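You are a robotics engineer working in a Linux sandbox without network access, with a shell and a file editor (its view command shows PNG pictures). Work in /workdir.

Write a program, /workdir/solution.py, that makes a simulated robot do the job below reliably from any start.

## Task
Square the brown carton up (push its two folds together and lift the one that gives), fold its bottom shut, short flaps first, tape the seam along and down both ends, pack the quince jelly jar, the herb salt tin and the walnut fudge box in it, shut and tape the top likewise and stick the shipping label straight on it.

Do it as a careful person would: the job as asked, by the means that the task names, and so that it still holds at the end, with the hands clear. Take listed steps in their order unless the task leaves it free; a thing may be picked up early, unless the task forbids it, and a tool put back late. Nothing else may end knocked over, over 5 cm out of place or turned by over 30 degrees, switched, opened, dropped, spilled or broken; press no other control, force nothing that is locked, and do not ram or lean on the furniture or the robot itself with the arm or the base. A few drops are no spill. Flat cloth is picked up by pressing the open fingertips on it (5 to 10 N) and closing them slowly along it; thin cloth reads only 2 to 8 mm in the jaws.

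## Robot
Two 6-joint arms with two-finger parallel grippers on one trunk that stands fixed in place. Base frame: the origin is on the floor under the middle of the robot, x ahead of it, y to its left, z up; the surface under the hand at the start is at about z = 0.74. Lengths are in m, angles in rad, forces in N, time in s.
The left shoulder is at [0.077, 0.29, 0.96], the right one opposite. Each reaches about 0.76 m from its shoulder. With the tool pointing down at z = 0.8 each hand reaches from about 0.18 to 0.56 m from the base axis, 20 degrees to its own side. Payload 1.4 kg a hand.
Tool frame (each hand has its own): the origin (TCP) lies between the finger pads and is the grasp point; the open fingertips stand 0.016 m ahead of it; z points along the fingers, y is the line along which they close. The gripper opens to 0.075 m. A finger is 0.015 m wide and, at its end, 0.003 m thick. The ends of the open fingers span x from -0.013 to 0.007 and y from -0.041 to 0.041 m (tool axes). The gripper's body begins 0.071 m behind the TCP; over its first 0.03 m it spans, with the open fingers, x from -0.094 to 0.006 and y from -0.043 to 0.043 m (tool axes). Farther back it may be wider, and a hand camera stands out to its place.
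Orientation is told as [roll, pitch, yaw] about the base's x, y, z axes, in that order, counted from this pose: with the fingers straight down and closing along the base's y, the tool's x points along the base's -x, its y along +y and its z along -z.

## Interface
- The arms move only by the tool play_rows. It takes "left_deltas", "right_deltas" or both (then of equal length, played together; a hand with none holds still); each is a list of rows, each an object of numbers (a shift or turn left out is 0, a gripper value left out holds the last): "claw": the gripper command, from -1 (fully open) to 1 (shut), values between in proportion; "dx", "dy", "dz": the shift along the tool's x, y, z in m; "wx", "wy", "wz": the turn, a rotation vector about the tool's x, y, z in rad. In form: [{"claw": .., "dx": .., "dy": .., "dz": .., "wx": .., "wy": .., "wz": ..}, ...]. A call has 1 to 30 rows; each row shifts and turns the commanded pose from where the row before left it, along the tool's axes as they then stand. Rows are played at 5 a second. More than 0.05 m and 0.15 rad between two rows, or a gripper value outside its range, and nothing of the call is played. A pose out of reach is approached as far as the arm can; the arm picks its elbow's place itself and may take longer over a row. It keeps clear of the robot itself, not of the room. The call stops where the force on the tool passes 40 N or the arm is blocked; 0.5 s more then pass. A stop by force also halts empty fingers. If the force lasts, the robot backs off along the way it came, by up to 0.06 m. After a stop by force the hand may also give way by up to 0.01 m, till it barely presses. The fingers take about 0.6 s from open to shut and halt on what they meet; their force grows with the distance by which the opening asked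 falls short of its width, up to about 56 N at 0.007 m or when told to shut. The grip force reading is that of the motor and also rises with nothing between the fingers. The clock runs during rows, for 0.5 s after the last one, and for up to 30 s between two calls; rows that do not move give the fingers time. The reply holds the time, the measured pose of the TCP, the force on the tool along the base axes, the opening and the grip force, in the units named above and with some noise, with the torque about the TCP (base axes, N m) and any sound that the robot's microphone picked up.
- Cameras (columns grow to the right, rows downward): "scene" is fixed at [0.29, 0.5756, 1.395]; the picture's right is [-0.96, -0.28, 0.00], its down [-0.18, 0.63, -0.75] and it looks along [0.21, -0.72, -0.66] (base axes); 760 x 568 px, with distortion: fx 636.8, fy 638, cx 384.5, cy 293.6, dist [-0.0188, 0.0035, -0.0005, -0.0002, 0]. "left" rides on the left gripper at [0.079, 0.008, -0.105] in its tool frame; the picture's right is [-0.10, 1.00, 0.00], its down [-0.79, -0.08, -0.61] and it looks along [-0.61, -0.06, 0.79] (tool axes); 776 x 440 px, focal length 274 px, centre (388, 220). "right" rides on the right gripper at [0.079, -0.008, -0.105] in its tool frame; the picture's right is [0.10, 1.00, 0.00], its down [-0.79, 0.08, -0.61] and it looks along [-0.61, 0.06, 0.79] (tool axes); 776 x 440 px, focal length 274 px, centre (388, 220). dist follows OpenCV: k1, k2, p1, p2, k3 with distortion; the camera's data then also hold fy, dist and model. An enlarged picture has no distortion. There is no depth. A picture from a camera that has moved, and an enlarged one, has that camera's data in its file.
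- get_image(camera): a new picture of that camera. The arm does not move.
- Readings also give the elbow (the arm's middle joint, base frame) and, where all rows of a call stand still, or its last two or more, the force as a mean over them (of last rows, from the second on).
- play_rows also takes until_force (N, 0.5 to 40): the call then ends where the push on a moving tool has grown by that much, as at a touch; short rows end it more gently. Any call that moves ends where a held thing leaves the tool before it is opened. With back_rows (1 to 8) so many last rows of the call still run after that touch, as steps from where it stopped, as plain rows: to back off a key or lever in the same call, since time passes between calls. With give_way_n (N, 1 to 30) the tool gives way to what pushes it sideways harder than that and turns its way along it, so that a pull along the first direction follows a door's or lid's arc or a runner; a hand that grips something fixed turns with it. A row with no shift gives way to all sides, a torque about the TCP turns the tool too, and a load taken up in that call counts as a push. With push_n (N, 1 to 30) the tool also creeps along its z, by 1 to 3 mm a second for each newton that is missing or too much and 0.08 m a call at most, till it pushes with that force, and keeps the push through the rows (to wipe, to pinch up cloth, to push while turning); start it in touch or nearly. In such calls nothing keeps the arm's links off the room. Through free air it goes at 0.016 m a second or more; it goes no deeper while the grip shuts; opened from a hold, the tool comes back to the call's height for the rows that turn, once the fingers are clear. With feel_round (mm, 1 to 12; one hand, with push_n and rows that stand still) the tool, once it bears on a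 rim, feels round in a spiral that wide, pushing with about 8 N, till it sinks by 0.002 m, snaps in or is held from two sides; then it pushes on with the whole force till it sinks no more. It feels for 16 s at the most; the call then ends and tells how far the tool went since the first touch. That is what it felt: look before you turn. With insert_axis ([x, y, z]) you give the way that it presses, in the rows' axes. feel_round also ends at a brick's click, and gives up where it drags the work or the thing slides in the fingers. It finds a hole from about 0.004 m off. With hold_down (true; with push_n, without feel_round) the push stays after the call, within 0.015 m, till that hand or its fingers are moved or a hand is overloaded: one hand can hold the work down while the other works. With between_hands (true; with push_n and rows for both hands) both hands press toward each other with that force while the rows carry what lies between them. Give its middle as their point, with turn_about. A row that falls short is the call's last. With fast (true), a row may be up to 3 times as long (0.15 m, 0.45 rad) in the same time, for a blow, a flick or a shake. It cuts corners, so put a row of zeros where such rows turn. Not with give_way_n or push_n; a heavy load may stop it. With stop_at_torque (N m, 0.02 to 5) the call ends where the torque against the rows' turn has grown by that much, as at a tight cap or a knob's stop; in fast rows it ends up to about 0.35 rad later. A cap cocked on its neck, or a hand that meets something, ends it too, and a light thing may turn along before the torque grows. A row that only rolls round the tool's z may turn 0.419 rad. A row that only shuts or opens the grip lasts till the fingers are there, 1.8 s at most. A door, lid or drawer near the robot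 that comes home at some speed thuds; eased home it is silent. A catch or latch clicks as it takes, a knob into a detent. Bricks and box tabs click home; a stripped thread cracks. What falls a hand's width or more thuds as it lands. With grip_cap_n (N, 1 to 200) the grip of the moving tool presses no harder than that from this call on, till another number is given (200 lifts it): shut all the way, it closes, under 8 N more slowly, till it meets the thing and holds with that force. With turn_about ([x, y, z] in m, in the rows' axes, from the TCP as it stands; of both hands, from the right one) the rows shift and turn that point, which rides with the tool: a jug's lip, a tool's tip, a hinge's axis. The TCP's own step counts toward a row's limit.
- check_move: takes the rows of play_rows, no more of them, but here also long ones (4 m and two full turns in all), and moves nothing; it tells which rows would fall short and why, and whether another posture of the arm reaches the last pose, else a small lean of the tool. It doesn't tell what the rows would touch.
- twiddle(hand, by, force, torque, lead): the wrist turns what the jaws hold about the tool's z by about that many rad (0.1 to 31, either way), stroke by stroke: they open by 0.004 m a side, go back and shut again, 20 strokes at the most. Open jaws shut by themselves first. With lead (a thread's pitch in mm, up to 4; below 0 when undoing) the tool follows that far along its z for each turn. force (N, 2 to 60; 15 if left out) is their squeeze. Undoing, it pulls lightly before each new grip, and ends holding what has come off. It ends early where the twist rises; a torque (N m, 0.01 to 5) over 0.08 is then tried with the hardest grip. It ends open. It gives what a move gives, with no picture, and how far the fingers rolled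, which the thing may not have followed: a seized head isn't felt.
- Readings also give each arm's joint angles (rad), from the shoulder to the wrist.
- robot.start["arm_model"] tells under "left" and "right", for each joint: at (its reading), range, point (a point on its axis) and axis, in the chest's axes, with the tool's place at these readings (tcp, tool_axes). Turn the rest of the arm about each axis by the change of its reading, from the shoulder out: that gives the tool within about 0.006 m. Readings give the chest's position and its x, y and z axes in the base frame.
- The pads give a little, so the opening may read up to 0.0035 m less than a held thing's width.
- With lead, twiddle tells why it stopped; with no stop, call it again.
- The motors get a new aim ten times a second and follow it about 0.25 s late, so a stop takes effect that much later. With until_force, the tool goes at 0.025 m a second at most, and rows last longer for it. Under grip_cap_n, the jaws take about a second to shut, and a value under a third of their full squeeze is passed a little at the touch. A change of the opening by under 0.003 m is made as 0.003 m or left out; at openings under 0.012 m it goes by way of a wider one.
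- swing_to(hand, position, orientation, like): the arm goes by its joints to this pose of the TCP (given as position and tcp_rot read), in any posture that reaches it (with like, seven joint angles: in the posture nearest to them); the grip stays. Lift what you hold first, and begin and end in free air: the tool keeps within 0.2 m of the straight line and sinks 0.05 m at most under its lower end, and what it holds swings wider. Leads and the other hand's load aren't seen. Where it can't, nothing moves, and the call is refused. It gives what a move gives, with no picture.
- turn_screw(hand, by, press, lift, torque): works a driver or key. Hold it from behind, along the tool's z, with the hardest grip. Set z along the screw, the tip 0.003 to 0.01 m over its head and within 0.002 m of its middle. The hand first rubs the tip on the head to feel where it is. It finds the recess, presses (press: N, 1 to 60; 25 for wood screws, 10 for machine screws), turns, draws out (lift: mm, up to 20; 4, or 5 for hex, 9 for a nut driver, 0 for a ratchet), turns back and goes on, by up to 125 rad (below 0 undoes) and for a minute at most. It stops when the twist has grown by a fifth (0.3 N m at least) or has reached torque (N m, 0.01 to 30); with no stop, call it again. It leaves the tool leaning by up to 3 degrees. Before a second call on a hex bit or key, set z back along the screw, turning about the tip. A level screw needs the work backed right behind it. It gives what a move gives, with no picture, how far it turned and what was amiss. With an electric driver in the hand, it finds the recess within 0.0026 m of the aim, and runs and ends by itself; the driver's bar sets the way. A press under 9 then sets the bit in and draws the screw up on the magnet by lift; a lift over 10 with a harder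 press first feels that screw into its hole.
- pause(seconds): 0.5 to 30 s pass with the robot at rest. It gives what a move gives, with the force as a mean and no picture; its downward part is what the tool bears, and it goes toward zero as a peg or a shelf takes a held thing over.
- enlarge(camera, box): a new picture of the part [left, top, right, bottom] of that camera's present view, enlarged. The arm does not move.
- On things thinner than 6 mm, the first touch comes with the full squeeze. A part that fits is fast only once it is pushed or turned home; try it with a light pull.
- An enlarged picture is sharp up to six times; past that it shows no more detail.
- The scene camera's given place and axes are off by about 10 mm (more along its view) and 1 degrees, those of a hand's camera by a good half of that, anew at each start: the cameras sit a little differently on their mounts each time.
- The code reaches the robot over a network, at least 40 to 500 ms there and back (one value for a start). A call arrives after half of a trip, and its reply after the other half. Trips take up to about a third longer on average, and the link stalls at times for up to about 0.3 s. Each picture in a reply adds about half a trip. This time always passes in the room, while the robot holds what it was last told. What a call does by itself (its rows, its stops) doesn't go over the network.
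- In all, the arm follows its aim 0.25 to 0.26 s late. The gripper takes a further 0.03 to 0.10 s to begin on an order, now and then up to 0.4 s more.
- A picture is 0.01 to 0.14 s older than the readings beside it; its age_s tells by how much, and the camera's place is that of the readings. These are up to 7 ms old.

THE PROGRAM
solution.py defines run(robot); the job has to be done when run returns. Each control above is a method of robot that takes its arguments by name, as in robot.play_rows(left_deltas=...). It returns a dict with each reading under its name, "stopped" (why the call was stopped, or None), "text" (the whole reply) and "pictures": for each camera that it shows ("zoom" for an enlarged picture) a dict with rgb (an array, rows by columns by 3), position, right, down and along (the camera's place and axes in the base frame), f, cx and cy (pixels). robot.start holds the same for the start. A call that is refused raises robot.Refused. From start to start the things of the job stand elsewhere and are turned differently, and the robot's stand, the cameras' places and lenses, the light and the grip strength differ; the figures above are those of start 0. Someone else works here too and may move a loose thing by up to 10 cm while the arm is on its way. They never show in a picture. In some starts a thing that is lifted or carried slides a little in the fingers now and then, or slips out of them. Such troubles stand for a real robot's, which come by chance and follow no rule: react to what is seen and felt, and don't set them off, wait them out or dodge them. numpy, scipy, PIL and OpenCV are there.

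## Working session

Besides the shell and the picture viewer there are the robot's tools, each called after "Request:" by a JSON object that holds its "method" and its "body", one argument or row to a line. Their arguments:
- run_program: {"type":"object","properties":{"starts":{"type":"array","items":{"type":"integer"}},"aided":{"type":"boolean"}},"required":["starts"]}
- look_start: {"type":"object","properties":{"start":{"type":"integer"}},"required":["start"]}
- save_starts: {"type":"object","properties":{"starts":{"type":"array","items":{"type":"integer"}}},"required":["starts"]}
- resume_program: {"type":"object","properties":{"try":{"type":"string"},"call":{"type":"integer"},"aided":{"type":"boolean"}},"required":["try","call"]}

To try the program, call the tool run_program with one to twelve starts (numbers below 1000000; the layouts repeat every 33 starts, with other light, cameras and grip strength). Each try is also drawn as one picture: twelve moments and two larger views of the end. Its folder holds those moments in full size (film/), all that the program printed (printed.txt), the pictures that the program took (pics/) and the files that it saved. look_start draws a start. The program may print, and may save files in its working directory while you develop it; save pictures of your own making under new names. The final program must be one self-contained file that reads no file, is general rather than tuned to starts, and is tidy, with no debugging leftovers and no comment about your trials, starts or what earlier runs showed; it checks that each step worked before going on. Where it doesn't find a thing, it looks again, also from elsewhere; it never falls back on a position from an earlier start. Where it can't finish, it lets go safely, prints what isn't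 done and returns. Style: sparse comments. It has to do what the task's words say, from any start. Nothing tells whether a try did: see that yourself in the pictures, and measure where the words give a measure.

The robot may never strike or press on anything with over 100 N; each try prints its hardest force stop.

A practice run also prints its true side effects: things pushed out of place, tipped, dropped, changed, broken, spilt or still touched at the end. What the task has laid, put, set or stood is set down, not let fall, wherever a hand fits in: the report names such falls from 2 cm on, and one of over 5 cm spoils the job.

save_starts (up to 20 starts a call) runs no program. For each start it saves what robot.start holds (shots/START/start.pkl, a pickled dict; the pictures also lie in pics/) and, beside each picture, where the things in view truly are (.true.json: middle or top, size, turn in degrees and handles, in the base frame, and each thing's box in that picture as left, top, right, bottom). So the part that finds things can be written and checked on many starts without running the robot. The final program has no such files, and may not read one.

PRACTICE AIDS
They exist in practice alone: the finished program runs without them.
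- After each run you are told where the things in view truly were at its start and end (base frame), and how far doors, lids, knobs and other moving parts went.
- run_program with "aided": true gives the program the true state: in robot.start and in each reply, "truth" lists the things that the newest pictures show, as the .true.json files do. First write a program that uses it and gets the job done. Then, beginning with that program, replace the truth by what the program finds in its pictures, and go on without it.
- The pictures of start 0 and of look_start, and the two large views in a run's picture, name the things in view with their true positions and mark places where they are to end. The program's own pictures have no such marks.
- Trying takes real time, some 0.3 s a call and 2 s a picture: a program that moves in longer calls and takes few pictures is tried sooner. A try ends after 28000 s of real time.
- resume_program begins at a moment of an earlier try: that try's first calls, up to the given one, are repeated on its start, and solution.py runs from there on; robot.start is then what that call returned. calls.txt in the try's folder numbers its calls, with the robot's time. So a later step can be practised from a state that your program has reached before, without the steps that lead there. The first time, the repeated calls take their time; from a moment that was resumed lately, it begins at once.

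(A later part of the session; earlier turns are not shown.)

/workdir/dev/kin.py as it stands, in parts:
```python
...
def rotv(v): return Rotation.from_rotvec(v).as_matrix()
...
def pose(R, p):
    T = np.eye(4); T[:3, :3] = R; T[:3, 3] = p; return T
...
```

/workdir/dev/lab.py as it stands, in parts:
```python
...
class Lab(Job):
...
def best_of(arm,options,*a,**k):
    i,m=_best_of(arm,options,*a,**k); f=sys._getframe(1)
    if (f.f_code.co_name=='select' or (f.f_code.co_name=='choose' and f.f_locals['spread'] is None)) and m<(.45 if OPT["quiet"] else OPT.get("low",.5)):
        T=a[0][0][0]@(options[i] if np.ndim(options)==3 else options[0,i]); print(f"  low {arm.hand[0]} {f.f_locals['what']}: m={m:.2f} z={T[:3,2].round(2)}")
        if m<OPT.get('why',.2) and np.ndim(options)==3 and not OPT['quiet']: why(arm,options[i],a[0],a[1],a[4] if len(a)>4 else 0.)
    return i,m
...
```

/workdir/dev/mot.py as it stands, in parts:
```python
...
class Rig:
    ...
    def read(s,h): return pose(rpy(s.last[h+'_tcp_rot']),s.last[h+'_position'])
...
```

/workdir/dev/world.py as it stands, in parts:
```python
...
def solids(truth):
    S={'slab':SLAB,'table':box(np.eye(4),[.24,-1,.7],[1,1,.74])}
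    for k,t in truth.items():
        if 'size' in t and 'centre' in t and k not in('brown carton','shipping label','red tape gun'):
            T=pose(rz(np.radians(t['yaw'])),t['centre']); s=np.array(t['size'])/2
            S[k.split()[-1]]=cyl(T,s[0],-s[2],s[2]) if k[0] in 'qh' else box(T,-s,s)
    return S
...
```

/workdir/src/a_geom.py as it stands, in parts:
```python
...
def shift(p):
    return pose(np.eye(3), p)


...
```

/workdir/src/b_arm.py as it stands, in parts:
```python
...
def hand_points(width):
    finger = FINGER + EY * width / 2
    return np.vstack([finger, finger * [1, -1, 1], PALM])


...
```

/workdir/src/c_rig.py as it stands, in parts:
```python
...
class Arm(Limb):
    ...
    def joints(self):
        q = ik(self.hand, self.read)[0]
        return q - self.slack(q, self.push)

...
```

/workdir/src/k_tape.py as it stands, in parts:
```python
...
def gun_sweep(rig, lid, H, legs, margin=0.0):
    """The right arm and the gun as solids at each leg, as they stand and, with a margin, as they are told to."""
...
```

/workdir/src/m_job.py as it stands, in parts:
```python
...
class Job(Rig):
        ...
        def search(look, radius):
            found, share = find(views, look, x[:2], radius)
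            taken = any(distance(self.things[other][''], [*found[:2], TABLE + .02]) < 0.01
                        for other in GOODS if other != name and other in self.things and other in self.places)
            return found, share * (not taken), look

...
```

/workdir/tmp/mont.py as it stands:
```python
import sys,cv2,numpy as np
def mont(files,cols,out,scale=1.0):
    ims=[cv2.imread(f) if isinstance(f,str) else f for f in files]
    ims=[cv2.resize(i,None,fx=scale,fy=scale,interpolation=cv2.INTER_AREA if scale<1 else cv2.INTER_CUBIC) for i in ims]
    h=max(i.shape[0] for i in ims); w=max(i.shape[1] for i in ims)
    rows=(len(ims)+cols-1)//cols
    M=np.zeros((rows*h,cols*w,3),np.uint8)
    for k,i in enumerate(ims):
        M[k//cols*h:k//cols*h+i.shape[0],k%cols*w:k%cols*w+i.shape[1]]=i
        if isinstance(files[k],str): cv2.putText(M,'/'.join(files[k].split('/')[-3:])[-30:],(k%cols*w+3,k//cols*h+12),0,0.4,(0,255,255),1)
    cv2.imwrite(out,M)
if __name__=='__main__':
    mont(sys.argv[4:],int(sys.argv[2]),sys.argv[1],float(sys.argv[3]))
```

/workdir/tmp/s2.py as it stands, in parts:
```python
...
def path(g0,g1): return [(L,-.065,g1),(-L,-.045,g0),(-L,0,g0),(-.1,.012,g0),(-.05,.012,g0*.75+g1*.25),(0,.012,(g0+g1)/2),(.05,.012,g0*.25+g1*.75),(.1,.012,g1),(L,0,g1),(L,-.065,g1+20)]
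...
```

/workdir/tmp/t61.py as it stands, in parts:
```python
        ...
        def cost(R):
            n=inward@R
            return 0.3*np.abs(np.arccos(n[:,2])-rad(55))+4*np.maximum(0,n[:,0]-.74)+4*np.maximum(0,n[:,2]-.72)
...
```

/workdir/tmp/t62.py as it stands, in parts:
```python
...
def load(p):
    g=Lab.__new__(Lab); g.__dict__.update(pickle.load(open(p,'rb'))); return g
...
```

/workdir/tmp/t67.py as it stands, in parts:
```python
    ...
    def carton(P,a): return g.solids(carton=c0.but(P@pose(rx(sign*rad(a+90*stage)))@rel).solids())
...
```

```bash
cd /workdir; ls runs/098_start200/pics | grep -v json | tail -32 | tr '\n' ' '; cat tmp/pics.py; sed -n 290,325p runs/098_start200/calls.txt | cut -c1-200; cat src/i_shut.py
```

```text
285_left.png 286_right.png 288_zoom.png 289_left.png 290_right.png 296_scene.png 297_zoom.png 298_left.png 299_right.png 301_right.png 350_scene.png 353_scene.png 355_scene.png 362_right.png 363_zoom.png 364_left.png 366_right.png 370_left.png 373_right.png 375_scene.png 384_zoom.png 385_left.png 386_right.png 388_right.png 392_left.png 395_right.png 397_zoom.png 398_left.png 399_right.png 401_right.png 405_left.png 408_right.png import sys,glob,os
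L=[l.split() for l in open(f'/workdir/runs/{sys.argv[1]}/calls.txt') if l[0].isdigit()]
P=sorted(glob.glob(f'/workdir/runs/{sys.argv[1]}/pics/*.png')); C=[l for l in L if l[3] in('enlarge','get_image')]
print(' '.join(f"{c[0]}@{float(c[1]):.0f}:{os.path.basename(p)[:-4]}" for c,p in zip(C,P[-len(C):]) if int(sys.argv[2])<int(c[0])<int(sys.argv[3])))
290 463.2 s play_rows
291 464.4 s play_rows
292 465.7 s play_rows
293 467.2 s play_rows
294 469.5 s play_rows
295 470.8 s play_rows
296 473.7 s play_rows
297 475.4 s play_rows
298 476.8 s play_rows
299 478.9 s play_rows
300 480.6 s play_rows
301 482.2 s play_rows
302 483.2 s play_rows
303 484.3 s play_rows
304 485.6 s play_rows
305 486.8 s play_rows
306 488.0 s play_rows
307 489.2 s play_rows
308 490.6 s play_rows
309 491.9 s play_rows
310 493.1 s play_rows
311 494.3 s play_rows
312 495.6 s play_rows
313 496.8 s play_rows
314 498.0 s play_rows
315 499.4 s play_rows
316 500.8 s play_rows
317 500.9 s get_image
318 502.4 s play_rows
319 504.3 s play_rows
320 504.4 s get_image
321 509.6 s play_rows
322 509.7 s get_image
323 517.3 s play_rows
324 519.3 s play_rows
325 521.0 s play_rows
# ---------------------------------------------------------------- shutting an end

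SPRING = 0.62  # the part of its bend that a crease keeps


def fold_short_flaps(rig):
    """Each hand bends a short flap in with the pad of a finger, both at once so that the carton stays put.

    Tells whether the flaps gave.
    """
    c, flaps, width = rig.carton, dict(zip(HANDS, SHORTS)), 0.04
    most = {'left': 124 if c.upright() else 140, 'right': 140}  # the left flap must not be bent onto the tin
    slant, tilt, side = grid(range(-48, 49, 8), range(0, 61, 6), (-1, 1))
    R = rx(-rad(tilt)) @ slanted(slant, side)
    pads = np.c_[0 * side + 0.003, -side * width / 2, 0 * side + 0.014]
    options = pose(R) @ shift(-pads)
    points, cost = beyond_tips(width), abs(slant) * .003 + abs(tilt - 15) * .006
    creases = {hand: c.flap(*flaps[hand], 0) @ shift(EX * SIDE[hand] * 0.01) for hand in HANDS}
    F = {hand: pose(axes(creases[other_of(hand)][:3, 3] - T[:3, 3], T[:3, 0]), T[:3, 3])
         for hand, T in creases.items()}

    def spot(hand, part, out=0.0, up=0.0):
        return F[hand] @ shift(rx(rad(most[hand]) * part) @ [0, 0.055 + up, -CARD / 2 - out])

    def bent(part):
        return c.but(flaps={flaps[hand]: rad(most[hand]) * part for hand in HANDS})

    H, halfway = {}, {'halfway': box(c.lid(), [-.01, -.2, 0], [0, .2, .3])}
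    for turn, hand in enumerate(HANDS * 2):
        other = other_of(hand)
        stages = [(spot(hand, *way), {**rig.solids(carton=bent(way[0]).solids([flaps[hand]])),
                                      **(rig[other].solids(spot(other, *way) @ H[other], width) if H else halfway)})
                  for way in ((0, .025, .03), (0,), (.3,), (.6,), (.92,))]
        k, merit = rig[hand].best_of(options, stages, points, cost, .015)
        need(merit > 0.1 or turn < 2, f'the {hand} hand finds no way to fold a short flap')
        H[hand], rig[hand].point = options[k], pads[k]

    def follow(parts, force, step, *off):
        pushes = {hand: F[hand][:3, :3] @ rx(rad(most[hand]) * parts[-1]) @ EZ * force for hand in HANDS}
        rig.move(**{hand: [spot(hand, part, *off) @ H[hand] for part in parts] for hand in HANDS}, step=step,
                 pushes=pushes)

    def reached(hand):
        return heading(apply(inv(F[hand]) @ rig[hand].now(), rig[hand].point)[1:])

    rig.travel(**{hand: spot(hand, 0, .025, .03) @ H[hand] for hand in HANDS}, jaws=dict.fromkeys(HANDS, width))
    rig.confirm()
    rig.expect(c, bent(0.35))
    follow([0], 0, .015, .008)
    rig.settle(*HANDS)
    follow([.06], 2.5, .012)
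    follow(np.linspace(.06, .22, 5), 3.3, .012)
    follow(np.linspace(.22, .4, 4), 3.3, .012)
    rig.debug(f'gave {np.degrees([*map(reached, HANDS)]).round()}')
    gave = min(map(reached, HANDS)) > rad(20)
    if gave:
        follow(np.linspace(.4, .7, 5), 3.3, .012)
        follow(np.linspace(.7, 1, 5), 3.3, .012)
        rig.call('pause', seconds=4)
        rig.debug('bent')
    rig.expect(c.but(flaps={flaps[hand]: SPRING * reached(hand) for hand in HANDS}))
    follow(np.linspace(1, .47, 8) if gave else [.2, -.05], 0, .02)
    rig.move(**{hand: rig[hand].aim @ shift(-EZ * .03) for hand in HANDS})
    for arm in rig.arms.values():
        arm.point = TIP
    rig.review()
    return gave


def pinch_end(rig, flap, others):
    """The left hand takes an upright long flap by its near end. Returns the hold."""
    c, way = rig.carton, 1 if flap == FRONT else -1
    holds, slant, _ = pinches(way * np.arange(48, 97, 8), -way * np.array([.08, .07]), 0.018)
    solids = {**rig.solids(carton=c.solids([flap, *SHORTS])), **others}
    stages = [(c.flap(*flap, rad(angle)), solids, -EZ * 2) for angle in (0, 40, 76)]
    H = holds[rig['left'].select('bend a long flap', holds, stages, hand_points(0.01), abs(abs(slant) - 80) * .002)]
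    rig.travel(left=c.flap(*flap) @ H @ shift(-EZ * 0.045), jaws={'left': 0.04})
    A = rig.confirm().flap(*flap) @ H
    rig.expect(c.but(flaps={flap: rad(45), **dict.fromkeys(SHORTS, rad(87))}))
    rig.move(left=[A @ shift(-EZ * 0.03), A], step=0.015)
    rig.settle('left')
    rig.grip('left', [.02, .01, 0], 4)
    pinched(rig, 'left')
    return H


def bend(rig, flap, H, first, last, down):
    poses = [rig.carton.flap(*flap, rad(angle)) @ H for angle in np.linspace(first, last, 8)]
    rig.move(left=poses, step=0.012, pushes={'left': -EZ * down})
    need(gap(rig['left'].now(), poses[-1])[0] < 0.03, 'a long flap does not bend')


def let_spring(rig, flap, H):
    bend(rig, flap, H, 80, 48, 0)
    rig.grip('left', 0.025, 3)
    rig.move(left=rig['left'].aim @ shift(-EZ * 0.05), step=0.02)
    rig.review()


def bend_front_flap(rig):
    """Bends the first long flap till it stays half shut, while the right hand holds the short ones down."""
    c = rig.carton
    lid = c.lid()
    tilt, aside = grid(range(8, 29, 2), np.arange(.012, .041, .004))
    holds = pose(rx(-rad(tilt)) @ axes(-EZ, EY), np.c_[0 * tilt, aside, 0 * tilt - 0.011]) @ shift(-TIP)
    back = 7 + np.clip(np.degrees(c.flaps.get(BACK, 0)), -4, 0)
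    stages = [(lid @ shift([0, .01, .06]), rig.solids(carton=c.folded(0, back, 80).solids())),
              *((lid, rig.solids(carton=c.folded(angle, back).solids(SHORTS))) for angle in (0, 20, 40, 60, 75))]
    hold = lid @ holds[rig['right'].select('hold the short flaps', holds, stages, hand_points(OPEN))]
    H = pinch_end(rig, FRONT, rig['right'].solids(hold, OPEN, -EZ * 4))
    rig.travel(right=raised(hold, 0.035) @ shift(-EZ * 0.03), jaws={'right': OPEN})
    rig.settle('right')
    rig.move(right=[raised(hold, 0.03), hold], step=0.015, pushes={'right': -EZ * 4})
    rig.press(2, right=-EZ * 4)
    rig.debug('held')
    need(rig['right'].now()[2, 3] < hold[2, 3] + 0.016, 'the short flaps do not go down')
    bend(rig, FRONT, H, 0, 80, 2)
    rig.debug('rolled')
    rig.move(right=raised(hold, 0.02) @ shift(-EZ * 0.045), pushes={'right': 0 * EZ})
    rig.believe(c.folded(80, 0, 90))
    rig.travel(right=REST['right'])
    let_spring(rig, FRONT, H)


def bend_back_flap(rig):
    H = pinch_end(rig, BACK, {})
    rig.press(left=-EZ * 2.5)
    bend(rig, BACK, H, 0, 80, 2.5)
    rig.call('pause', seconds=4)
    rig.debug('rolled')
    let_spring(rig, BACK, H)


def hold_shut(rig, others):
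    """The left hand presses both long flaps down with its open fingertips, and stays clear of the other solids."""
    shut, point = rig.carton.folded(90, 90, 90), np.array([.005, 0, .016])
    lid = shut.lid()
    tilt, along = grid(range(30, 76, 5), (.04, .06, .08))
    holds = pose(ry(rad(tilt)) @ axes(-EZ, EX), along[:, None] * EX) @ shift(-point)
    around = rig.solids(carton=shut.solids([FRONT, BACK, *SHORTS]))
    stages = [(raised(lid, 0.07), rig.solids()), *((lid, {**around, **solids}, -EZ * 17) for solids in others),
              (raised(lid, 0.025), grown(others[-1], 0.01))]
    cost = tilt * .004 + along * 2
    H = lid @ holds[rig['left'].select('hold the flaps down', holds, stages, hand_points(.03), cost, .02)]
    rig['left'].point = point
    rig.things['carton'] = shut.folded(40, 40).solids()
    rig.travel(left=raised(H, 0.08), jaws={'left': OPEN})
    rig.confirm()
    rig.expect(shut, shut.folded(48, 48, 87))
    rig.move(left=raised(H, 0.05))
    rig.settle('left')
    angles, radius = rad(np.r_[np.linspace(40, 90, 14), 90, 90]), 0.058
    widths = np.minimum(OPEN, SHORT + CARD - 2 * radius * np.sin(angles) + CARD * np.cos(angles))
    pushes = -EZ * np.interp(np.arange(16), [-1, 3, 8, 15], [0, 5, 8, 11])[:, None]
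    rig.play({'left': [raised(H, radius * np.cos(angle)) for angle in angles]}, {'left': widths}, {'left': pushes})
    rig.debug('pressed')
    need(rig['left'].now()[2, 3] < H[2, 3] + 0.012, 'the long flaps do not go down')
    rig.believe(shut)
    return rig.see_carton(shut)
```

```bash
cd /workdir; python tmp/mont.py tmp/m.png 2 1 runs/098_start200/pics/350_scene.png runs/098_start200/pics/353_scene.png runs/098_start200/pics/355_scene.png runs/098_start200/pics/385_left.png
```

```text
(no output)
```

View /workdir/tmp/m.png

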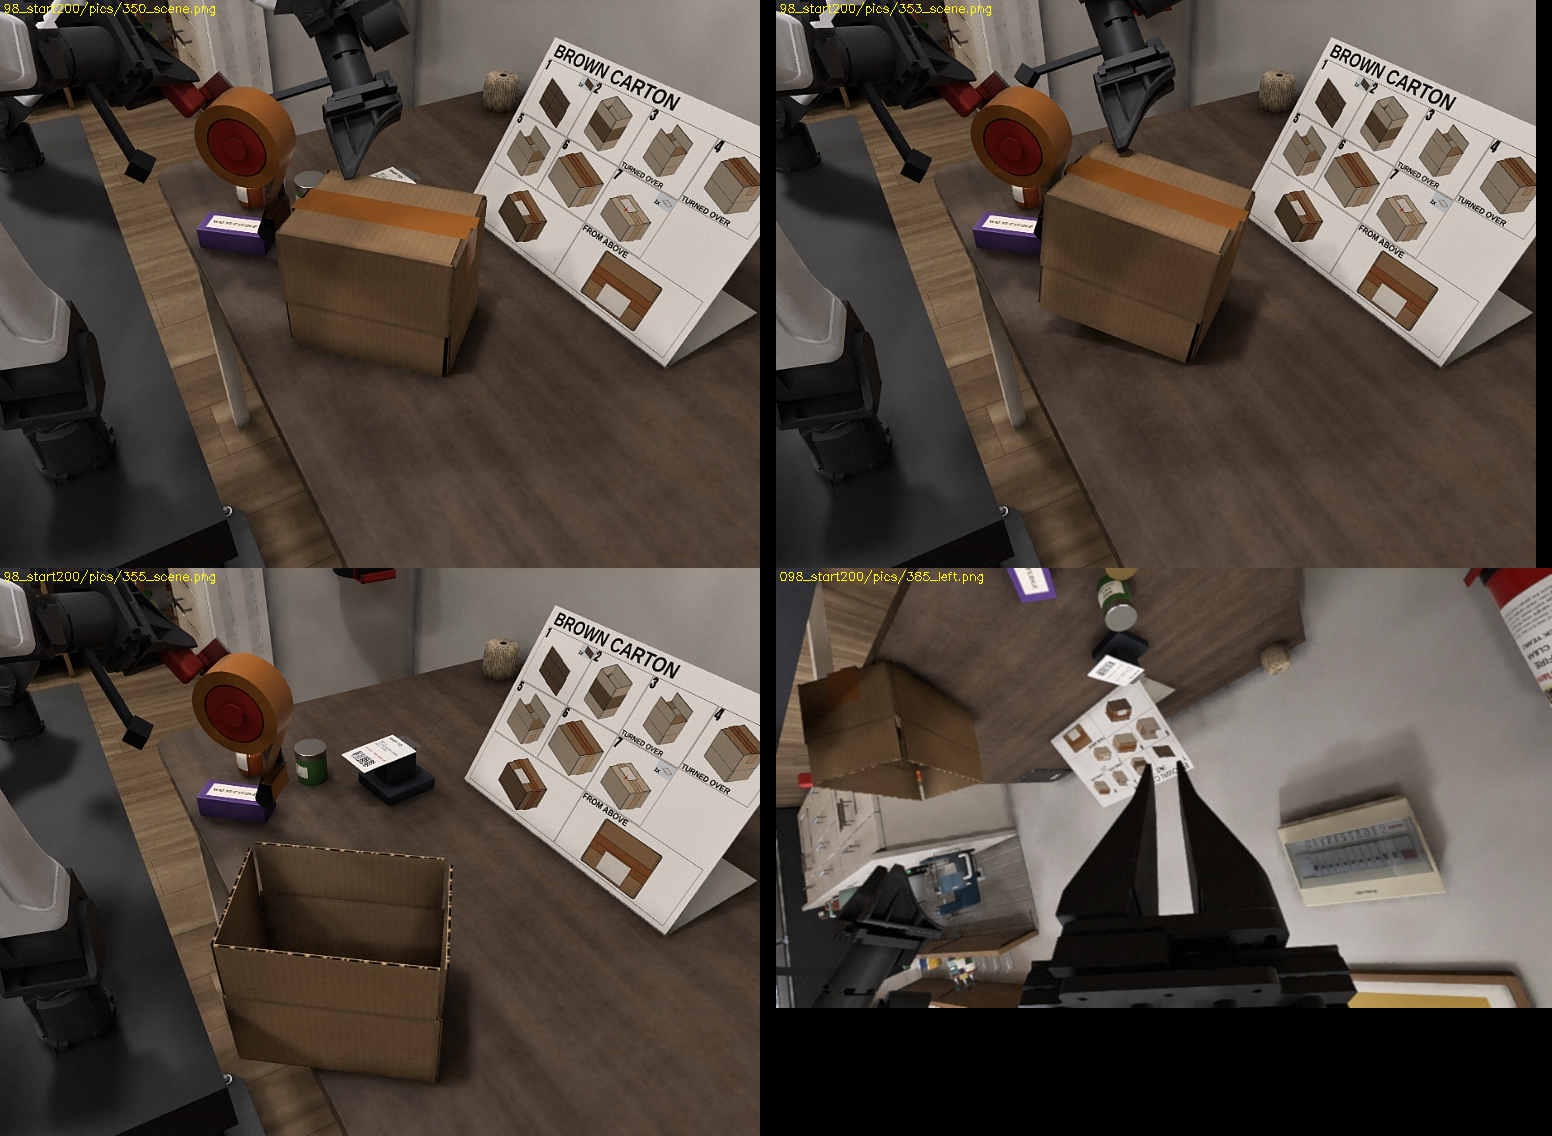

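```bash
cd /workdir; cat > tmp/t73.py <<'E'
import sys,os,glob,re; os.environ['DRY']='1'; sys.path.insert(0,'/workdir/dev')
from lab import *
for d in sorted(glob.glob('/workdir/runs/09[78]_*')+glob.glob('/workdir/runs/089_*')):
    L=open(d+'/log.txt').read().split('\n'); J=[]
    with open(d+'/joints.pkl','rb') as f:
        while True:
            try: J.append(pickle.load(f))
            except EOFError: break
    for i,l in enumerate(L):
        if '(cut)' in l:
            n=int(l[1:].split()[0]); num=lambda s:np.array(re.findall(r'-?\d+',s),float)
            nx=[x for x in L[i:i+6] if '(lifted)' in x]
            p=lambda l:num(re.search(r'\) \[(.*?)\]',l)[1])
            j=[x for x in J if x['hand']=='left' and x['n']<n][-1]; T=fk('left',j['at'])
            print(d[-12:],n,'down in tool',(-T[2,:3]).round(2),'l',re.search(r'l:(\[.*?\] e=\[.*?\])',l)[1],'shift',p(nx[0])-p(l) if nx else '', 'F',np.round(j['F']))
E
python tmp/t73.py
```

```text
089_start101 321 down in tool [-0.17  0.78  0.6 ] l [ 61 -56   4] e=[1 4 4] shift [ 0.  0. -1.] F [-1.  1. 16.]
089_start108 298 down in tool [0.2  0.72 0.66] l [ 65 -60   3] e=[3 0 3] shift [ 0.  0. -1.] F [-6.  2. 13.]
089_start108 565 down in tool [0.62 0.52 0.59] l [ 60 -58   6] e=[0 2 6] shift [0. 0. 0.] F [-0.  1. 17.]
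089_start109 349 down in tool [0.35 0.62 0.71] l [ 64 -57   2] e=[2 3 2] shift [0. 0. 0.] F [-0.  1. 16.]
089_start109 623 down in tool [0.71 0.46 0.54] l [ 61 -59   3] e=[1 0 3] shift [0. 0. 0.] F [ 0.  0. 17.]
089_start112 345 down in tool [0.27 0.67 0.7 ] l [ 64 -57   5] e=[1 4 5] shift [0. 0. 0.] F [-4.  4. 18.]
089_start112 697 down in tool [0.87 0.34 0.37] l [ 57 -60   7] e=[-1  1  7] shift [0. 0. 0.] F [-1.  1. 18.]
089_start113 268 down in tool [0.33 0.66 0.68] l [ 63 -58   3] e=[0 1 3] shift [0. 0. 0.] F [ 1. -1. 18.]
089_start113 549 down in tool [0.7  0.38 0.61] l [ 59 -59   4] e=[-2  1  4] shift [0. 0. 0.] F [-3.  1. 16.]
089_start114 493 down in tool [0.86 0.01 0.51] l [ 53 -59   6] e=[-7  2  6] shift [0. 0. 0.] F [ 1. -1. 17.]
089_start114 770 down in tool [0.45 0.64 0.62] l [ 58 -57   5] e=[-2  3  6] shift [0. 0. 0.] F [ 1. -1. 17.]
089_start115 409 down in tool [0.52 0.52 0.68] l [ 59 -59   6] e=[-2  3  6] shift [0. 0. 0.] F [ 0.  1. 18.]
089_start115 672 down in tool [0.74 0.44 0.5 ] l [ 60 -59   7] e=[0 1 7] shift [0. 0. 0.] F [ 0. -0. 16.]
089_start116 277 down in tool [0.14 0.78 0.61] l [ 62 -59   4] e=[2 3 4] shift [0. 0. 0.] F [ 2. -1. 16.]
089_start116 533 down in tool [-0.69  0.44  0.58] l [ 60 -59  10] e=[-1  2 10] shift [0. 0. 0.] F [ 1.  1. 18.]
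089_start118 251 down in tool [0.14 0.75 0.64] l [ 62 -58   4] e=[2 3 4] shift [0. 0. 0.] F [ 0.  0. 17.]
089_start118 501 down in tool [0.42 0.72 0.56] l [ 62 -58   5] e=[2 3 5] shift [0. 0. 0.] F [-2.  0. 17.]
089_start119 344 down in tool [0.68 0.42 0.6 ] l [ 58 -60   6] e=[-4  0  6] shift [0. 0. 0.] F [ 1. -0. 18.]
089_start119 602 down in tool [0.87 0.05 0.49] l [ 58 -60   5] e=[-4  0  6] shift [0. 0. 0.] F [ 1. -1. 17.]
097_start167 303 down in tool [0.32 0.67 0.66] l [ 61 -56   5] e=[1 3 5] shift [0. 0. 0.] F [ 1. -1. 18.]
097_start167 555 down in tool [0.44 0.7  0.55] l [ 61 -54   6] e=[1 6 6] shift [0. 0. 0.] F [ 0. -0. 17.]
097_start168 265 down in tool [0.47 0.51 0.72] l [ 64 -56   5] e=[-1  7  5] shift [0. 0. 0.] F [-1.  2. 18.]
097_start168 530 down in tool [0.68 0.44 0.59] l [ 58 -59   5] e=[-3  2  5] shift [0. 0. 0.] F [-0.  1. 18.]
097_start169 346 down in tool [0.46 0.54 0.71] l [ 62 -55   5] e=[4 7 5] shift [ 0. -1.  0.] F [ 0.  2. 20.]
097_start170 269 down in tool [0.29 0.73 0.62] l [ 60 -56   6] e=[0 3 6] shift [0. 0. 0.] F [-1. -0. 18.]
097_start170 531 down in tool [-0.49  0.62  0.62] l [ 57 -61   9] e=[-2 -1 10] shift [0. 0. 0.] F [ 1. -0. 18.]
097_start175 297 down in tool [0.29 0.56 0.78] l [ 68 -55   0] e=[ 5  1 -1] shift [0. 0. 0.] F [ 1. -1. 15.]
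097_start176 289 down in tool [0.45 0.47 0.76] l [ 64 -58   4] e=[1 4 4] shift [0. 0. 0.] F [-0.  0. 19.]
097_start176 375 down in tool [0.49 0.43 0.76] l [ 66 -60   3] e=[4 3 3] shift [ 1. -2.  0.] F [ 2. -2. 16.]
097_start179 279 down in tool [0.49 0.46 0.74] l [ 63 -54   3] e=[3 3 3] shift [ 1. -1.  0.] F [ 0.  1. 17.]
097_start179 576 down in tool [0.65 0.47 0.6 ] l [ 60 -58   3] e=[1 2 3] shift [0. 0. 0.] F [ 1.  0. 17.]
097_start181 290 down in tool [0.22 0.78 0.58] l [ 62 -58   5] e=[3 3 5] shift [-5. 11. 20.] F [ 0.  1. 18.]
097_start182 290 down in tool [0.14 0.79 0.6 ] l [ 62 -57   5] e=[3 4 5] shift [-1.  0.  0.] F [-2.  2. 17.]
097_start182 575 down in tool [-0.79  0.32  0.53] l [ 60 -58  11] e=[ 0  2 12] shift [0. 0. 0.] F [-2.  1. 18.]
097_start183 366 down in tool [0.3  0.7  0.65] l [ 61 -60   3] e=[1 1 3] shift [0. 0. 0.] F [-0.  1. 17.]
097_start183 616 down in tool [0.48 0.66 0.58] l [ 62 -59   4] e=[1 2 4] shift [0. 0. 0.] F [-2.  1. 18.]
097_start185 299 down in tool [-0.11  0.72  0.69] l [ 64 -58   2] e=[3 3 2] shift [0. 0. 0.] F [ 2.  1. 16.]
097_start185 569 down in tool [0.87 0.07 0.49] l [ 57 -62   4] e=[-3 -1  4] shift [0. 0. 0.] F [-4.  1. 16.]
097_start187 350 down in tool [0.48 0.51 0.72] l [ 63 -58   6] e=[3 4 6] shift [0. 0. 0.] F [ 1.  1. 19.]
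097_start187 619 down in tool [0.67 0.5  0.55] l [ 56 -62   7] e=[-3  1  7] shift [0. 0. 0.] F [-0. -0. 17.]
098_start175 311 down in tool [0.37 0.55 0.75] l [ 65 -53   2] e=[4 5 2] shift [2. 0. 0.] F [ 1.  1. 18.]
098_start175 564 down in tool [0.87 0.02 0.49] l [ 57 -59   4] e=[-3  0  4] shift [0. 0. 0.] F [ 1. -1. 16.]
098_start176 293 down in tool [0.52 0.49 0.7 ] l [ 64 -57   5] e=[4 5 4] shift [ 0. -1.  0.] F [-1.  2. 17.]
098_start176 582 down in tool [0.44 0.57 0.7 ] l [ 64 -57   4] e=[4 4 4] shift [0. 0. 0.] F [ 2.  1. 20.]
098_start181 259 down in tool [0.3  0.7  0.65] l [ 60 -60   4] e=[0 3 4] shift [1. 7. 0.] F [ 2.  0. 18.]
098_start181 346 down in tool [0.17 0.74 0.65] l [ 65 -60   4] e=[2 3 4] shift [1. 1. 0.] F [-0.  0. 17.]
098_start181 431 down in tool [0.19 0.71 0.68] l [ 64 -58   4] e=[2 3 4] shift [1. 1. 0.] F [ 2.  0. 17.]
098_start181 519 down in tool [0.26 0.71 0.66] l [ 62 -58   3] e=[2 1 3] shift [ 0.  1. -1.] F [ 2. -2. 14.]
098_start181 790 down in tool [0.67 0.59 0.44] l [ 60 -60   6] e=[0 2 6] shift [0. 0. 0.] F [ 0.  2. 17.]
098_start200 317 down in tool [0.15 0.79 0.6 ] l [ 64 -56   3] e=[3 5 3] shift [-5. 23. 20.] F [ 3. -0. 17.]
098_start201 262 down in tool [0.34 0.65 0.68] l [ 59 -57   6] e=[0 4 5] shift [1. 1. 0.] F [ 1. -0. 18.]
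098_start201 552 down in tool [0.84 0.33 0.43] l [ 58 -61   6] e=[-1  1  6] shift [0. 0. 0.] F [-2.  1. 17.]
098_start205 284 down in tool [0.26 0.69 0.68] l [ 61 -59   6] e=[2 3 6] shift [1. 1. 0.] F [ 0. -0. 19.]
098_start205 543 down in tool [0.46 0.8  0.39] l [ 62 -59   7] e=[3 2 7] shift [0. 0. 0.] F [-4.  2. 16.]
098_start207 309 down in tool [0.35 0.63 0.69] l [ 58 -61   4] e=[0 3 4] shift [1. 1. 0.] F [-3.  0. 16.]
098_start207 585 down in tool [0.59 0.45 0.67] l [ 55 -60   5] e=[-3  1  5] shift [0. 0. 0.] F [-2.  1. 17.]
098_start211 268 down in tool [0.25 0.67 0.7 ] l [ 64 -55   5] e=[3 6 5] shift [1. 2. 0.] F [ 2.  1. 19.]
098_start211 529 down in tool [0.32 0.83 0.46] l [ 63 -54   5] e=[4 5 5] shift [0. 0. 0.] F [ 2.  1. 19.]
098_start212 274 down in tool [0.3  0.7  0.64] l [ 62 -60   5] e=[0 3 5] shift [1. 1. 0.] F [ 2. -1. 17.]
098_start212 536 down in tool [0.6  0.54 0.59] l [ 60 -59   5] e=[0 1 6] shift [0. 0. 0.] F [ 1.  0. 18.]
098_start217 259 down in tool [0.19 0.76 0.62] l [ 62 -58   2] e=[2 3 2] shift [1. 1. 0.] F [ 1. -0. 17.]
098_start217 360 down in tool [0.25 0.74 0.63] l [ 64 -58   3] e=[1 3 3] shift [0. 3. 0.] F [-1. -0. 17.]
098_start217 628 down in tool [ 0.87 -0.22  0.43] l [ 59 -61   4] e=[-2  1  4] shift [0. 0. 0.] F [ 0. -0. 17.]
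```

```bash
cd /workdir; cat > tmp/t74.py <<'E'
import sys,os,glob,re; os.environ['DRY']='1'; sys.path.insert(0,'/workdir/dev')
from lab import *
import __main__, lab
__main__.__dict__.update({k:v for k,v in lab.__dict__.items() if not k.startswith('__')})
def load(p):
    g=Lab.__new__(Lab); g.__dict__.update(pickle.load(open(p,'rb'))); return g
def choose(self, stages, cost):
    points, options = hand_points(0), ORIENTATIONS
    grace = np.maximum(0, 0.02 - 0.4 * np.linalg.norm(points - TIP, axis=1))
    for spread in (0.1, 0.04, None):
        options = options[cost(options) < 1]
        holds = pose(options, -options @ TIP)
        k, merit = self.best_of(holds, stages, points, cost(options), 0.02, grace)
        if spread: options = options[k] @ rotv(np.r_[np.zeros((1, 3)), WOBBLES * spread])
    return holds[k],merit
for run in sys.argv[1:]:
    rig=load(f'/workdir/runs/{run}.pkl'); lid=rig.carton.lid(); H=rig['right'].held[1]
    sweep = gun_sweep(rig, lid, H, NEAR_HALF[:1]); sweep += gun_sweep(rig, lid, H, [*NEAR_HALF[[2, 5, 8, 11, 13]], CUTS[5]], 0.025)
    for p in ([.06,-.06,0],[.02,-.06,0],[-.03,-.06,0]):
        P=lid@shift(p); st=[(P, {**rig.solids(), **s}, -EZ * 15) for s in sweep]; out=[]
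        for lim in (1,.55,.35,.15):
            h,m=choose(rig['left'],st,lambda R: 0.4*np.arccos(-R[:,2,2])+5*np.maximum(0,abs(R[:,2,1])-lim))
            out.append(f"{m:.2f} {(-h[2,:3]).round(2)}")
        print(run[4:12],p[0],*out,sep=' | ')
E
time python tmp/t74.py 098_start{200,181,217,205}/mark_ready0
```

```text
start200 | 0.06 | 0.82 [0.19 0.75 0.63] | 0.82 [0.68 0.43 0.6 ] | 0.83 [0.85 0.08 0.53] | 0.83 [0.85 0.08 0.53]
start200 | 0.02 | 0.75 [-0.14  0.77  0.62] | 0.65 [-0.65  0.21  0.73] | 0.65 [-0.65  0.21  0.73] | 0.65 [ 0.93 -0.03  0.36]
start200 | -0.03 | 0.63 [-0.6   0.53  0.6 ] | 0.63 [-0.6   0.53  0.6 ] | 0.71 [0.93 0.23 0.28] | 0.68 [0.95 0.1  0.3 ]
start181 | 0.06 | 0.85 [0.27 0.7  0.66] | 0.82 [0.68 0.43 0.6 ] | 0.82 [0.86 0.07 0.51] | 0.82 [0.86 0.07 0.51]
start181 | 0.02 | 0.77 [0.7  0.5  0.51] | 0.77 [0.7  0.5  0.51] | 0.78 [0.87 0.17 0.46] | 0.79 [0.9  0.01 0.43]
start181 | -0.03 | 0.66 [0.87 0.36 0.33] | 0.66 [0.87 0.36 0.33] | 0.65 [0.88 0.34 0.34] | 0.62 [ 0.95 -0.02  0.32]
start217 | 0.06 | 0.85 [0.29 0.72 0.63] | 0.82 [0.67 0.41 0.61] | 0.81 [0.83 0.19 0.52] | 0.83 [0.85 0.08 0.53]
start217 | 0.02 | 0.76 [-0.1   0.79  0.61] | 0.74 [0.72 0.51 0.47] | 0.66 [-0.64  0.23  0.73] | 0.77 [0.92 0.03 0.39]
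start217 | -0.03 | 0.67 [-0.    0.87  0.49] | 0.70 [0.91 0.26 0.32] | 0.70 [0.91 0.26 0.32] | 0.61 [ 0.93 -0.09  0.36]
start205 | 0.06 | 0.85 [0.27 0.66 0.7 ] | 0.84 [0.55 0.54 0.64] | 0.84 [0.82 0.09 0.56] | 0.84 [0.82 0.09 0.56]
start205 | 0.02 | 0.78 [-0.03  0.79  0.61] | 0.66 [-0.63  0.26  0.73] | 0.66 [-0.63  0.26  0.73] | 0.78 [ 0.89 -0.09  0.44]
start205 | -0.03 | 0.72 [0.92 0.19 0.35] | 0.72 [0.92 0.19 0.35] | 0.72 [0.92 0.19 0.35] | 0.63 [ 0.95 -0.11  0.3 ]
real	0m22.430s
user	0m22.404s
sys	0m0.144s
```

```bash
cd /workdir; grep -n "  tape \|HITCH the\|snap" runs/098_start181/log.txt runs/098_start217/log.txt | grep -v "(HITCH" | cut -c1-120; ls runs/098_start181/tape_* runs/098_start217/tape_*; python tmp/t64.py runs/098_start181/tape_275_6_-5.pkl
```

```text
runs/098_start181/log.txt:93:  TEXT 256 heard: snap
runs/098_start181/log.txt:102:  tape sl 1.0
runs/098_start181/log.txt:103:  tape sl 0.16666666666666666
runs/098_start181/log.txt:104:[275 487s] HITCH the tape does not run all the way
runs/098_start181/log.txt:157:  TEXT 343 heard: snap
runs/098_start181/log.txt:166:  tape sl 1.0
runs/098_start181/log.txt:167:  tape sl 0.16666666666666666
runs/098_start181/log.txt:168:[362 626s] HITCH the tape does not run all the way
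runs/098_start181/log.txt:220:  TEXT 428 heard: rip, snap
runs/098_start181/log.txt:229:  tape sl 1.0
runs/098_start181/log.txt:230:  tape sl 0.0
runs/098_start181/log.txt:231:[447 764s] HITCH the tape does not run all the way
runs/098_start181/log.txt:282:  TEXT 516 heard: snap
runs/098_start181/log.txt:291:  tape sl 1.0
runs/098_start181/log.txt:292:  tape slr 1.0
runs/098_start181/log.txt:293:  tape slr 1.0
runs/098_start181/log.txt:382:  TEXT 787 heard: snap
runs/098_start181/log.txt:391:  tape sl 1.0
runs/098_start181/log.txt:392:  tape slr 1.0
runs/098_start181/log.txt:393:  tape slr 1.0
runs/098_start217/log.txt:86:  TEXT 251 heard: snap
runs/098_start217/log.txt:99:  TEXT 265 heard: snap
runs/098_start217/log.txt:102:  tape sl 1.0
runs/098_start217/log.txt:103:  tape slr 1.0
runs/098_start217/log.txt:104:  tape slr 0.5833333333333334
runs/098_start217/log.txt:105:[278 428s] HITCH the tape does not run all the way
runs/098_start217/log.txt:157:  TEXT 357 heard: snap
runs/098_start217/log.txt:168:  tape sl 1.0
runs/098_start217/log.txt:169:  tape slr 1.0
runs/098_start217/log.txt:170:  tape slr 1.0
runs/098_start217/log.txt:258:  TEXT 625 heard: snap
runs/098_start217/log.txt:267:  tape sl 1.0
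runs/098_start217/log.txt:268:  tape slr 1.0
runs/098_start217/log.txt:269:  tape slr 1.0
runs/098_start181/tape_275_21_-100.pkl
runs/098_start181/tape_275_6_-5.pkl
runs/098_start181/tape_362_21_-100.pkl
runs/098_start181/tape_362_6_-5.pkl
runs/098_start181/tape_447_21_-100.pkl
runs/098_start181/tape_447_6_-5.pkl
runs/098_start181/tape_535_21_-100.pkl
runs/098_start181/tape_540_6_-15.pkl
runs/098_start181/tape_540_6_-5.pkl
runs/098_start181/tape_806_21_-100.pkl
runs/098_start181/tape_811_6_-15.pkl
runs/098_start181/tape_811_6_-5.pkl
runs/098_start217/tape_275_21_-100.pkl
runs/098_start217/tape_278_6_-15.pkl
runs/098_start217/tape_278_6_-5.pkl
runs/098_start217/tape_377_21_-100.pkl
runs/098_start217/tape_380_6_-15.pkl
runs/098_start217/tape_380_6_-5.pkl
runs/098_start217/tape_647_21_-100.pkl
runs/098_start217/tape_650_6_-15.pkl
runs/098_start217/tape_650_6_-5.pkl
scene [[0.11 0.09 0.08 0.06 0.06 0.07]
 [0.16 0.14 0.11 0.09 0.09 0.09]]
left [[0.18 0.19 0.19 0.19 0.19 0.2 ]
 [0.18 0.19 0.19 0.19 0.18 0.19]]
```

View /workdir/tmp/m.png

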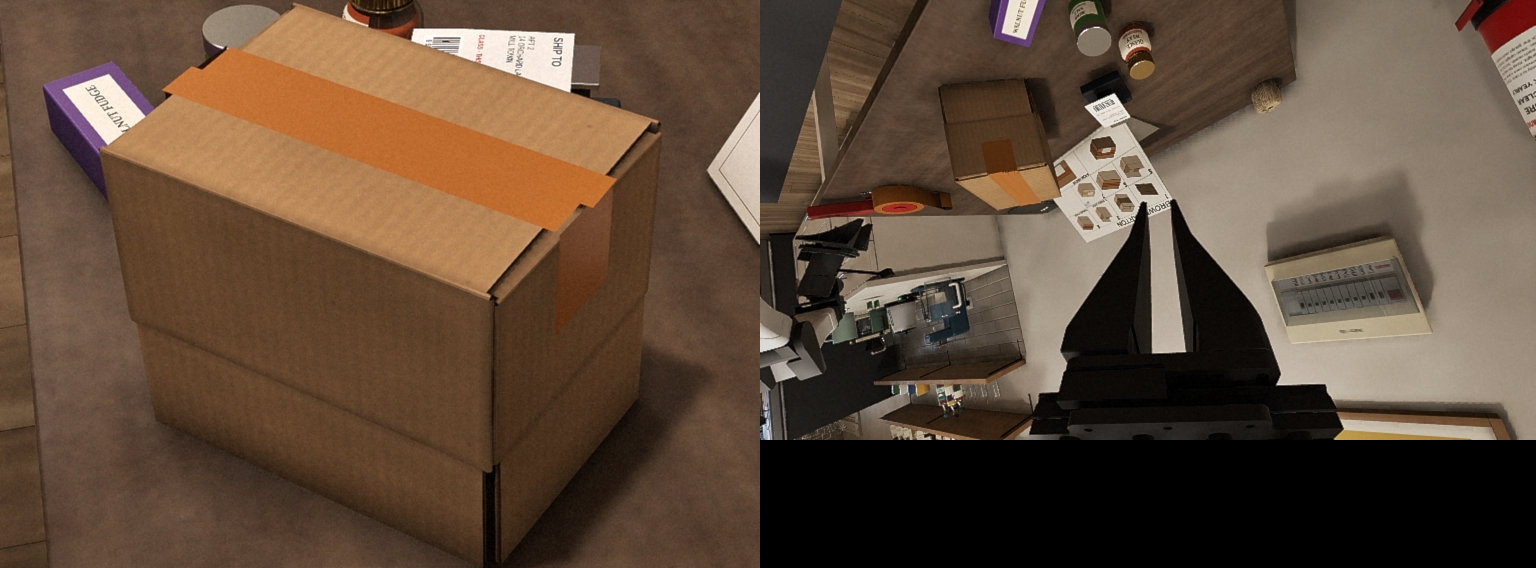

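```bash
cd /workdir; for f in runs/09[78]_*/log.txt; do grep -h -A4 "\[-120.5  -22.    84." $f | grep -v "TEXT\|^--" | sed 's/.*at \(\[[^]]*\]\).*/\1/' | tr '\n' ' '; echo $f | cut -c6-17; done | tr -s ' ' | cut -c1-170
```

```text
[-128 -2 -22] [-127 -3 -2] [-120 -7 2] [-115 -3 9] [-125 -4 -16] [-118 -6 6] [-78 -6 9] [-88 -5 9] 097_start167
[-121 0 -20] [-121 -1 -2] [-117 -1 -3] [-112 0 6] [-96 -3 11] [-122 -5 -17] [-122 -5 -2] [-76 -12 11] [-86 -9 12] 097_start168
[-126 -3 -13] [-118 -9 10] [-73 -14 13] 097_start169
[-125 -4 -17] [-117 -10 7] [-69 -11 9] [-124 -6 -15] [-118 -8 4] [-73 -6 8] 097_start170
[-127 -4 -17] [-122 -7 2] [-117 -6 2] [-104 -1 9] 097_start175
[-123 -3 -15] [-118 -7 5] [-113 -6 4] [-107 -3 9] [-126 -2 -16] [-127 -3 -6] [-122 -2 -7] [-119 -2 3] [-99 -5 11] 097_start176
[-128 -3 -19] [-123 -7 3] [-119 -6 2] [-109 -3 9] [-126 -5 -17] [-123 -7 2] [-73 -7 8] [-90 -4 11] 097_start179
[-129 -3 -15] [-119 -9 8] [-75 -10 8] 097_start181
[-123 -2 -17] [-123 -2 -2] [-119 -1 -1] [-112 -1 10] [-125 -5 -16] [-125 -5 -2] [-76 -9 13] [-86 -6 13] 097_start182
[-123 -4 -16] [-118 -8 3] [-76 -12 8] [-123 -7 -16] [-109 -10 9] [-75 -8 8] 097_start183
[-127 -2 -16] [-111 -8 8] [-71 -9 7] [-126 -6 -16] [-86 -8 8] [-74 -7 7] [-87 -5 10] 097_start185
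[-128 -2 -16] [-123 -6 7] [-119 -6 7] [-109 -1 12] [-126 -5 -15] [-118 -8 8] [-79 -8 11] [-89 -4 12] 097_start187
098_start169
[-126 -4 -18] [-119 -9 6] [-76 -12 7] [-126 -9 -16] [-115 -11 9] [-75 -8 7] 098_start175
[-125 -5 -19] [-121 -8 2] [-114 -9 4] [-106 -4 9] [-125 -6 -18] [-123 -6 0] [-74 -10 9] 098_start176
[-125 -2 -19] [-117 -9 7] [-72 -12 8] [-126 -3 -16] [-120 -8 5] [-74 -11 8] [-123 -2 -21] [-119 -7 3] [-115 -6 1] [-111 -3 7] [-125 -2 -18] [-125 -3 -6] [-121 -2 -3] [-11
[-124 -2 -19] [-119 -6 3] [-115 -6 2] [-108 -2 8] 098_start200
[-124 -1 -15] [-104 -10 11] [-71 -10 10] [-121 -5 -17] [-115 -7 5] [-76 -7 8] [-89 -5 11] 098_start201
[-119 -4 -18] [-117 -6 0] [-102 -11 7] [-101 -3 8] [-101 -2 9] [-120 -7 -17] [-112 -11 5] [-102 -12 6] [-102 -7 9] [-102 -1 8] [-125 -5 -14] [-118 -9 6] [-110 -11 8] [-10
[-124 -3 -16] [-117 -9 4] [-73 -10 8] [-124 -5 -17] [-115 -9 7] [-74 -7 7] [-89 -5 9] 098_start205
[-124 -5 -16] [-121 -8 3] [-78 -13 11] [-124 -5 -17] [-123 -5 -2] [-74 -9 10] [-87 -3 10] 098_start207
[-123 -4 -18] [-119 -7 3] [-114 -7 3] [-102 -2 10] [-121 -3 -20] [-121 -4 -7] [-110 -5 4] [-104 -1 10] 098_start211
[-127 -3 -17] [-123 -6 5] [-116 -7 7] [-107 -6 13] [-126 -5 -16] [-126 -6 -4] [-122 -4 0] [-114 -2 11] [-95 -2 14] 098_start212
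[-120 -3 -20] [-109 -9 8] [-71 -11 9] [-123 -3 -19] [-122 -3 -1] [-112 -6 5] [-109 -3 8] [-123 -5 -18] [-123 -5 -1] [-77 -8 10] [-88 -5 10] 098_start217
```

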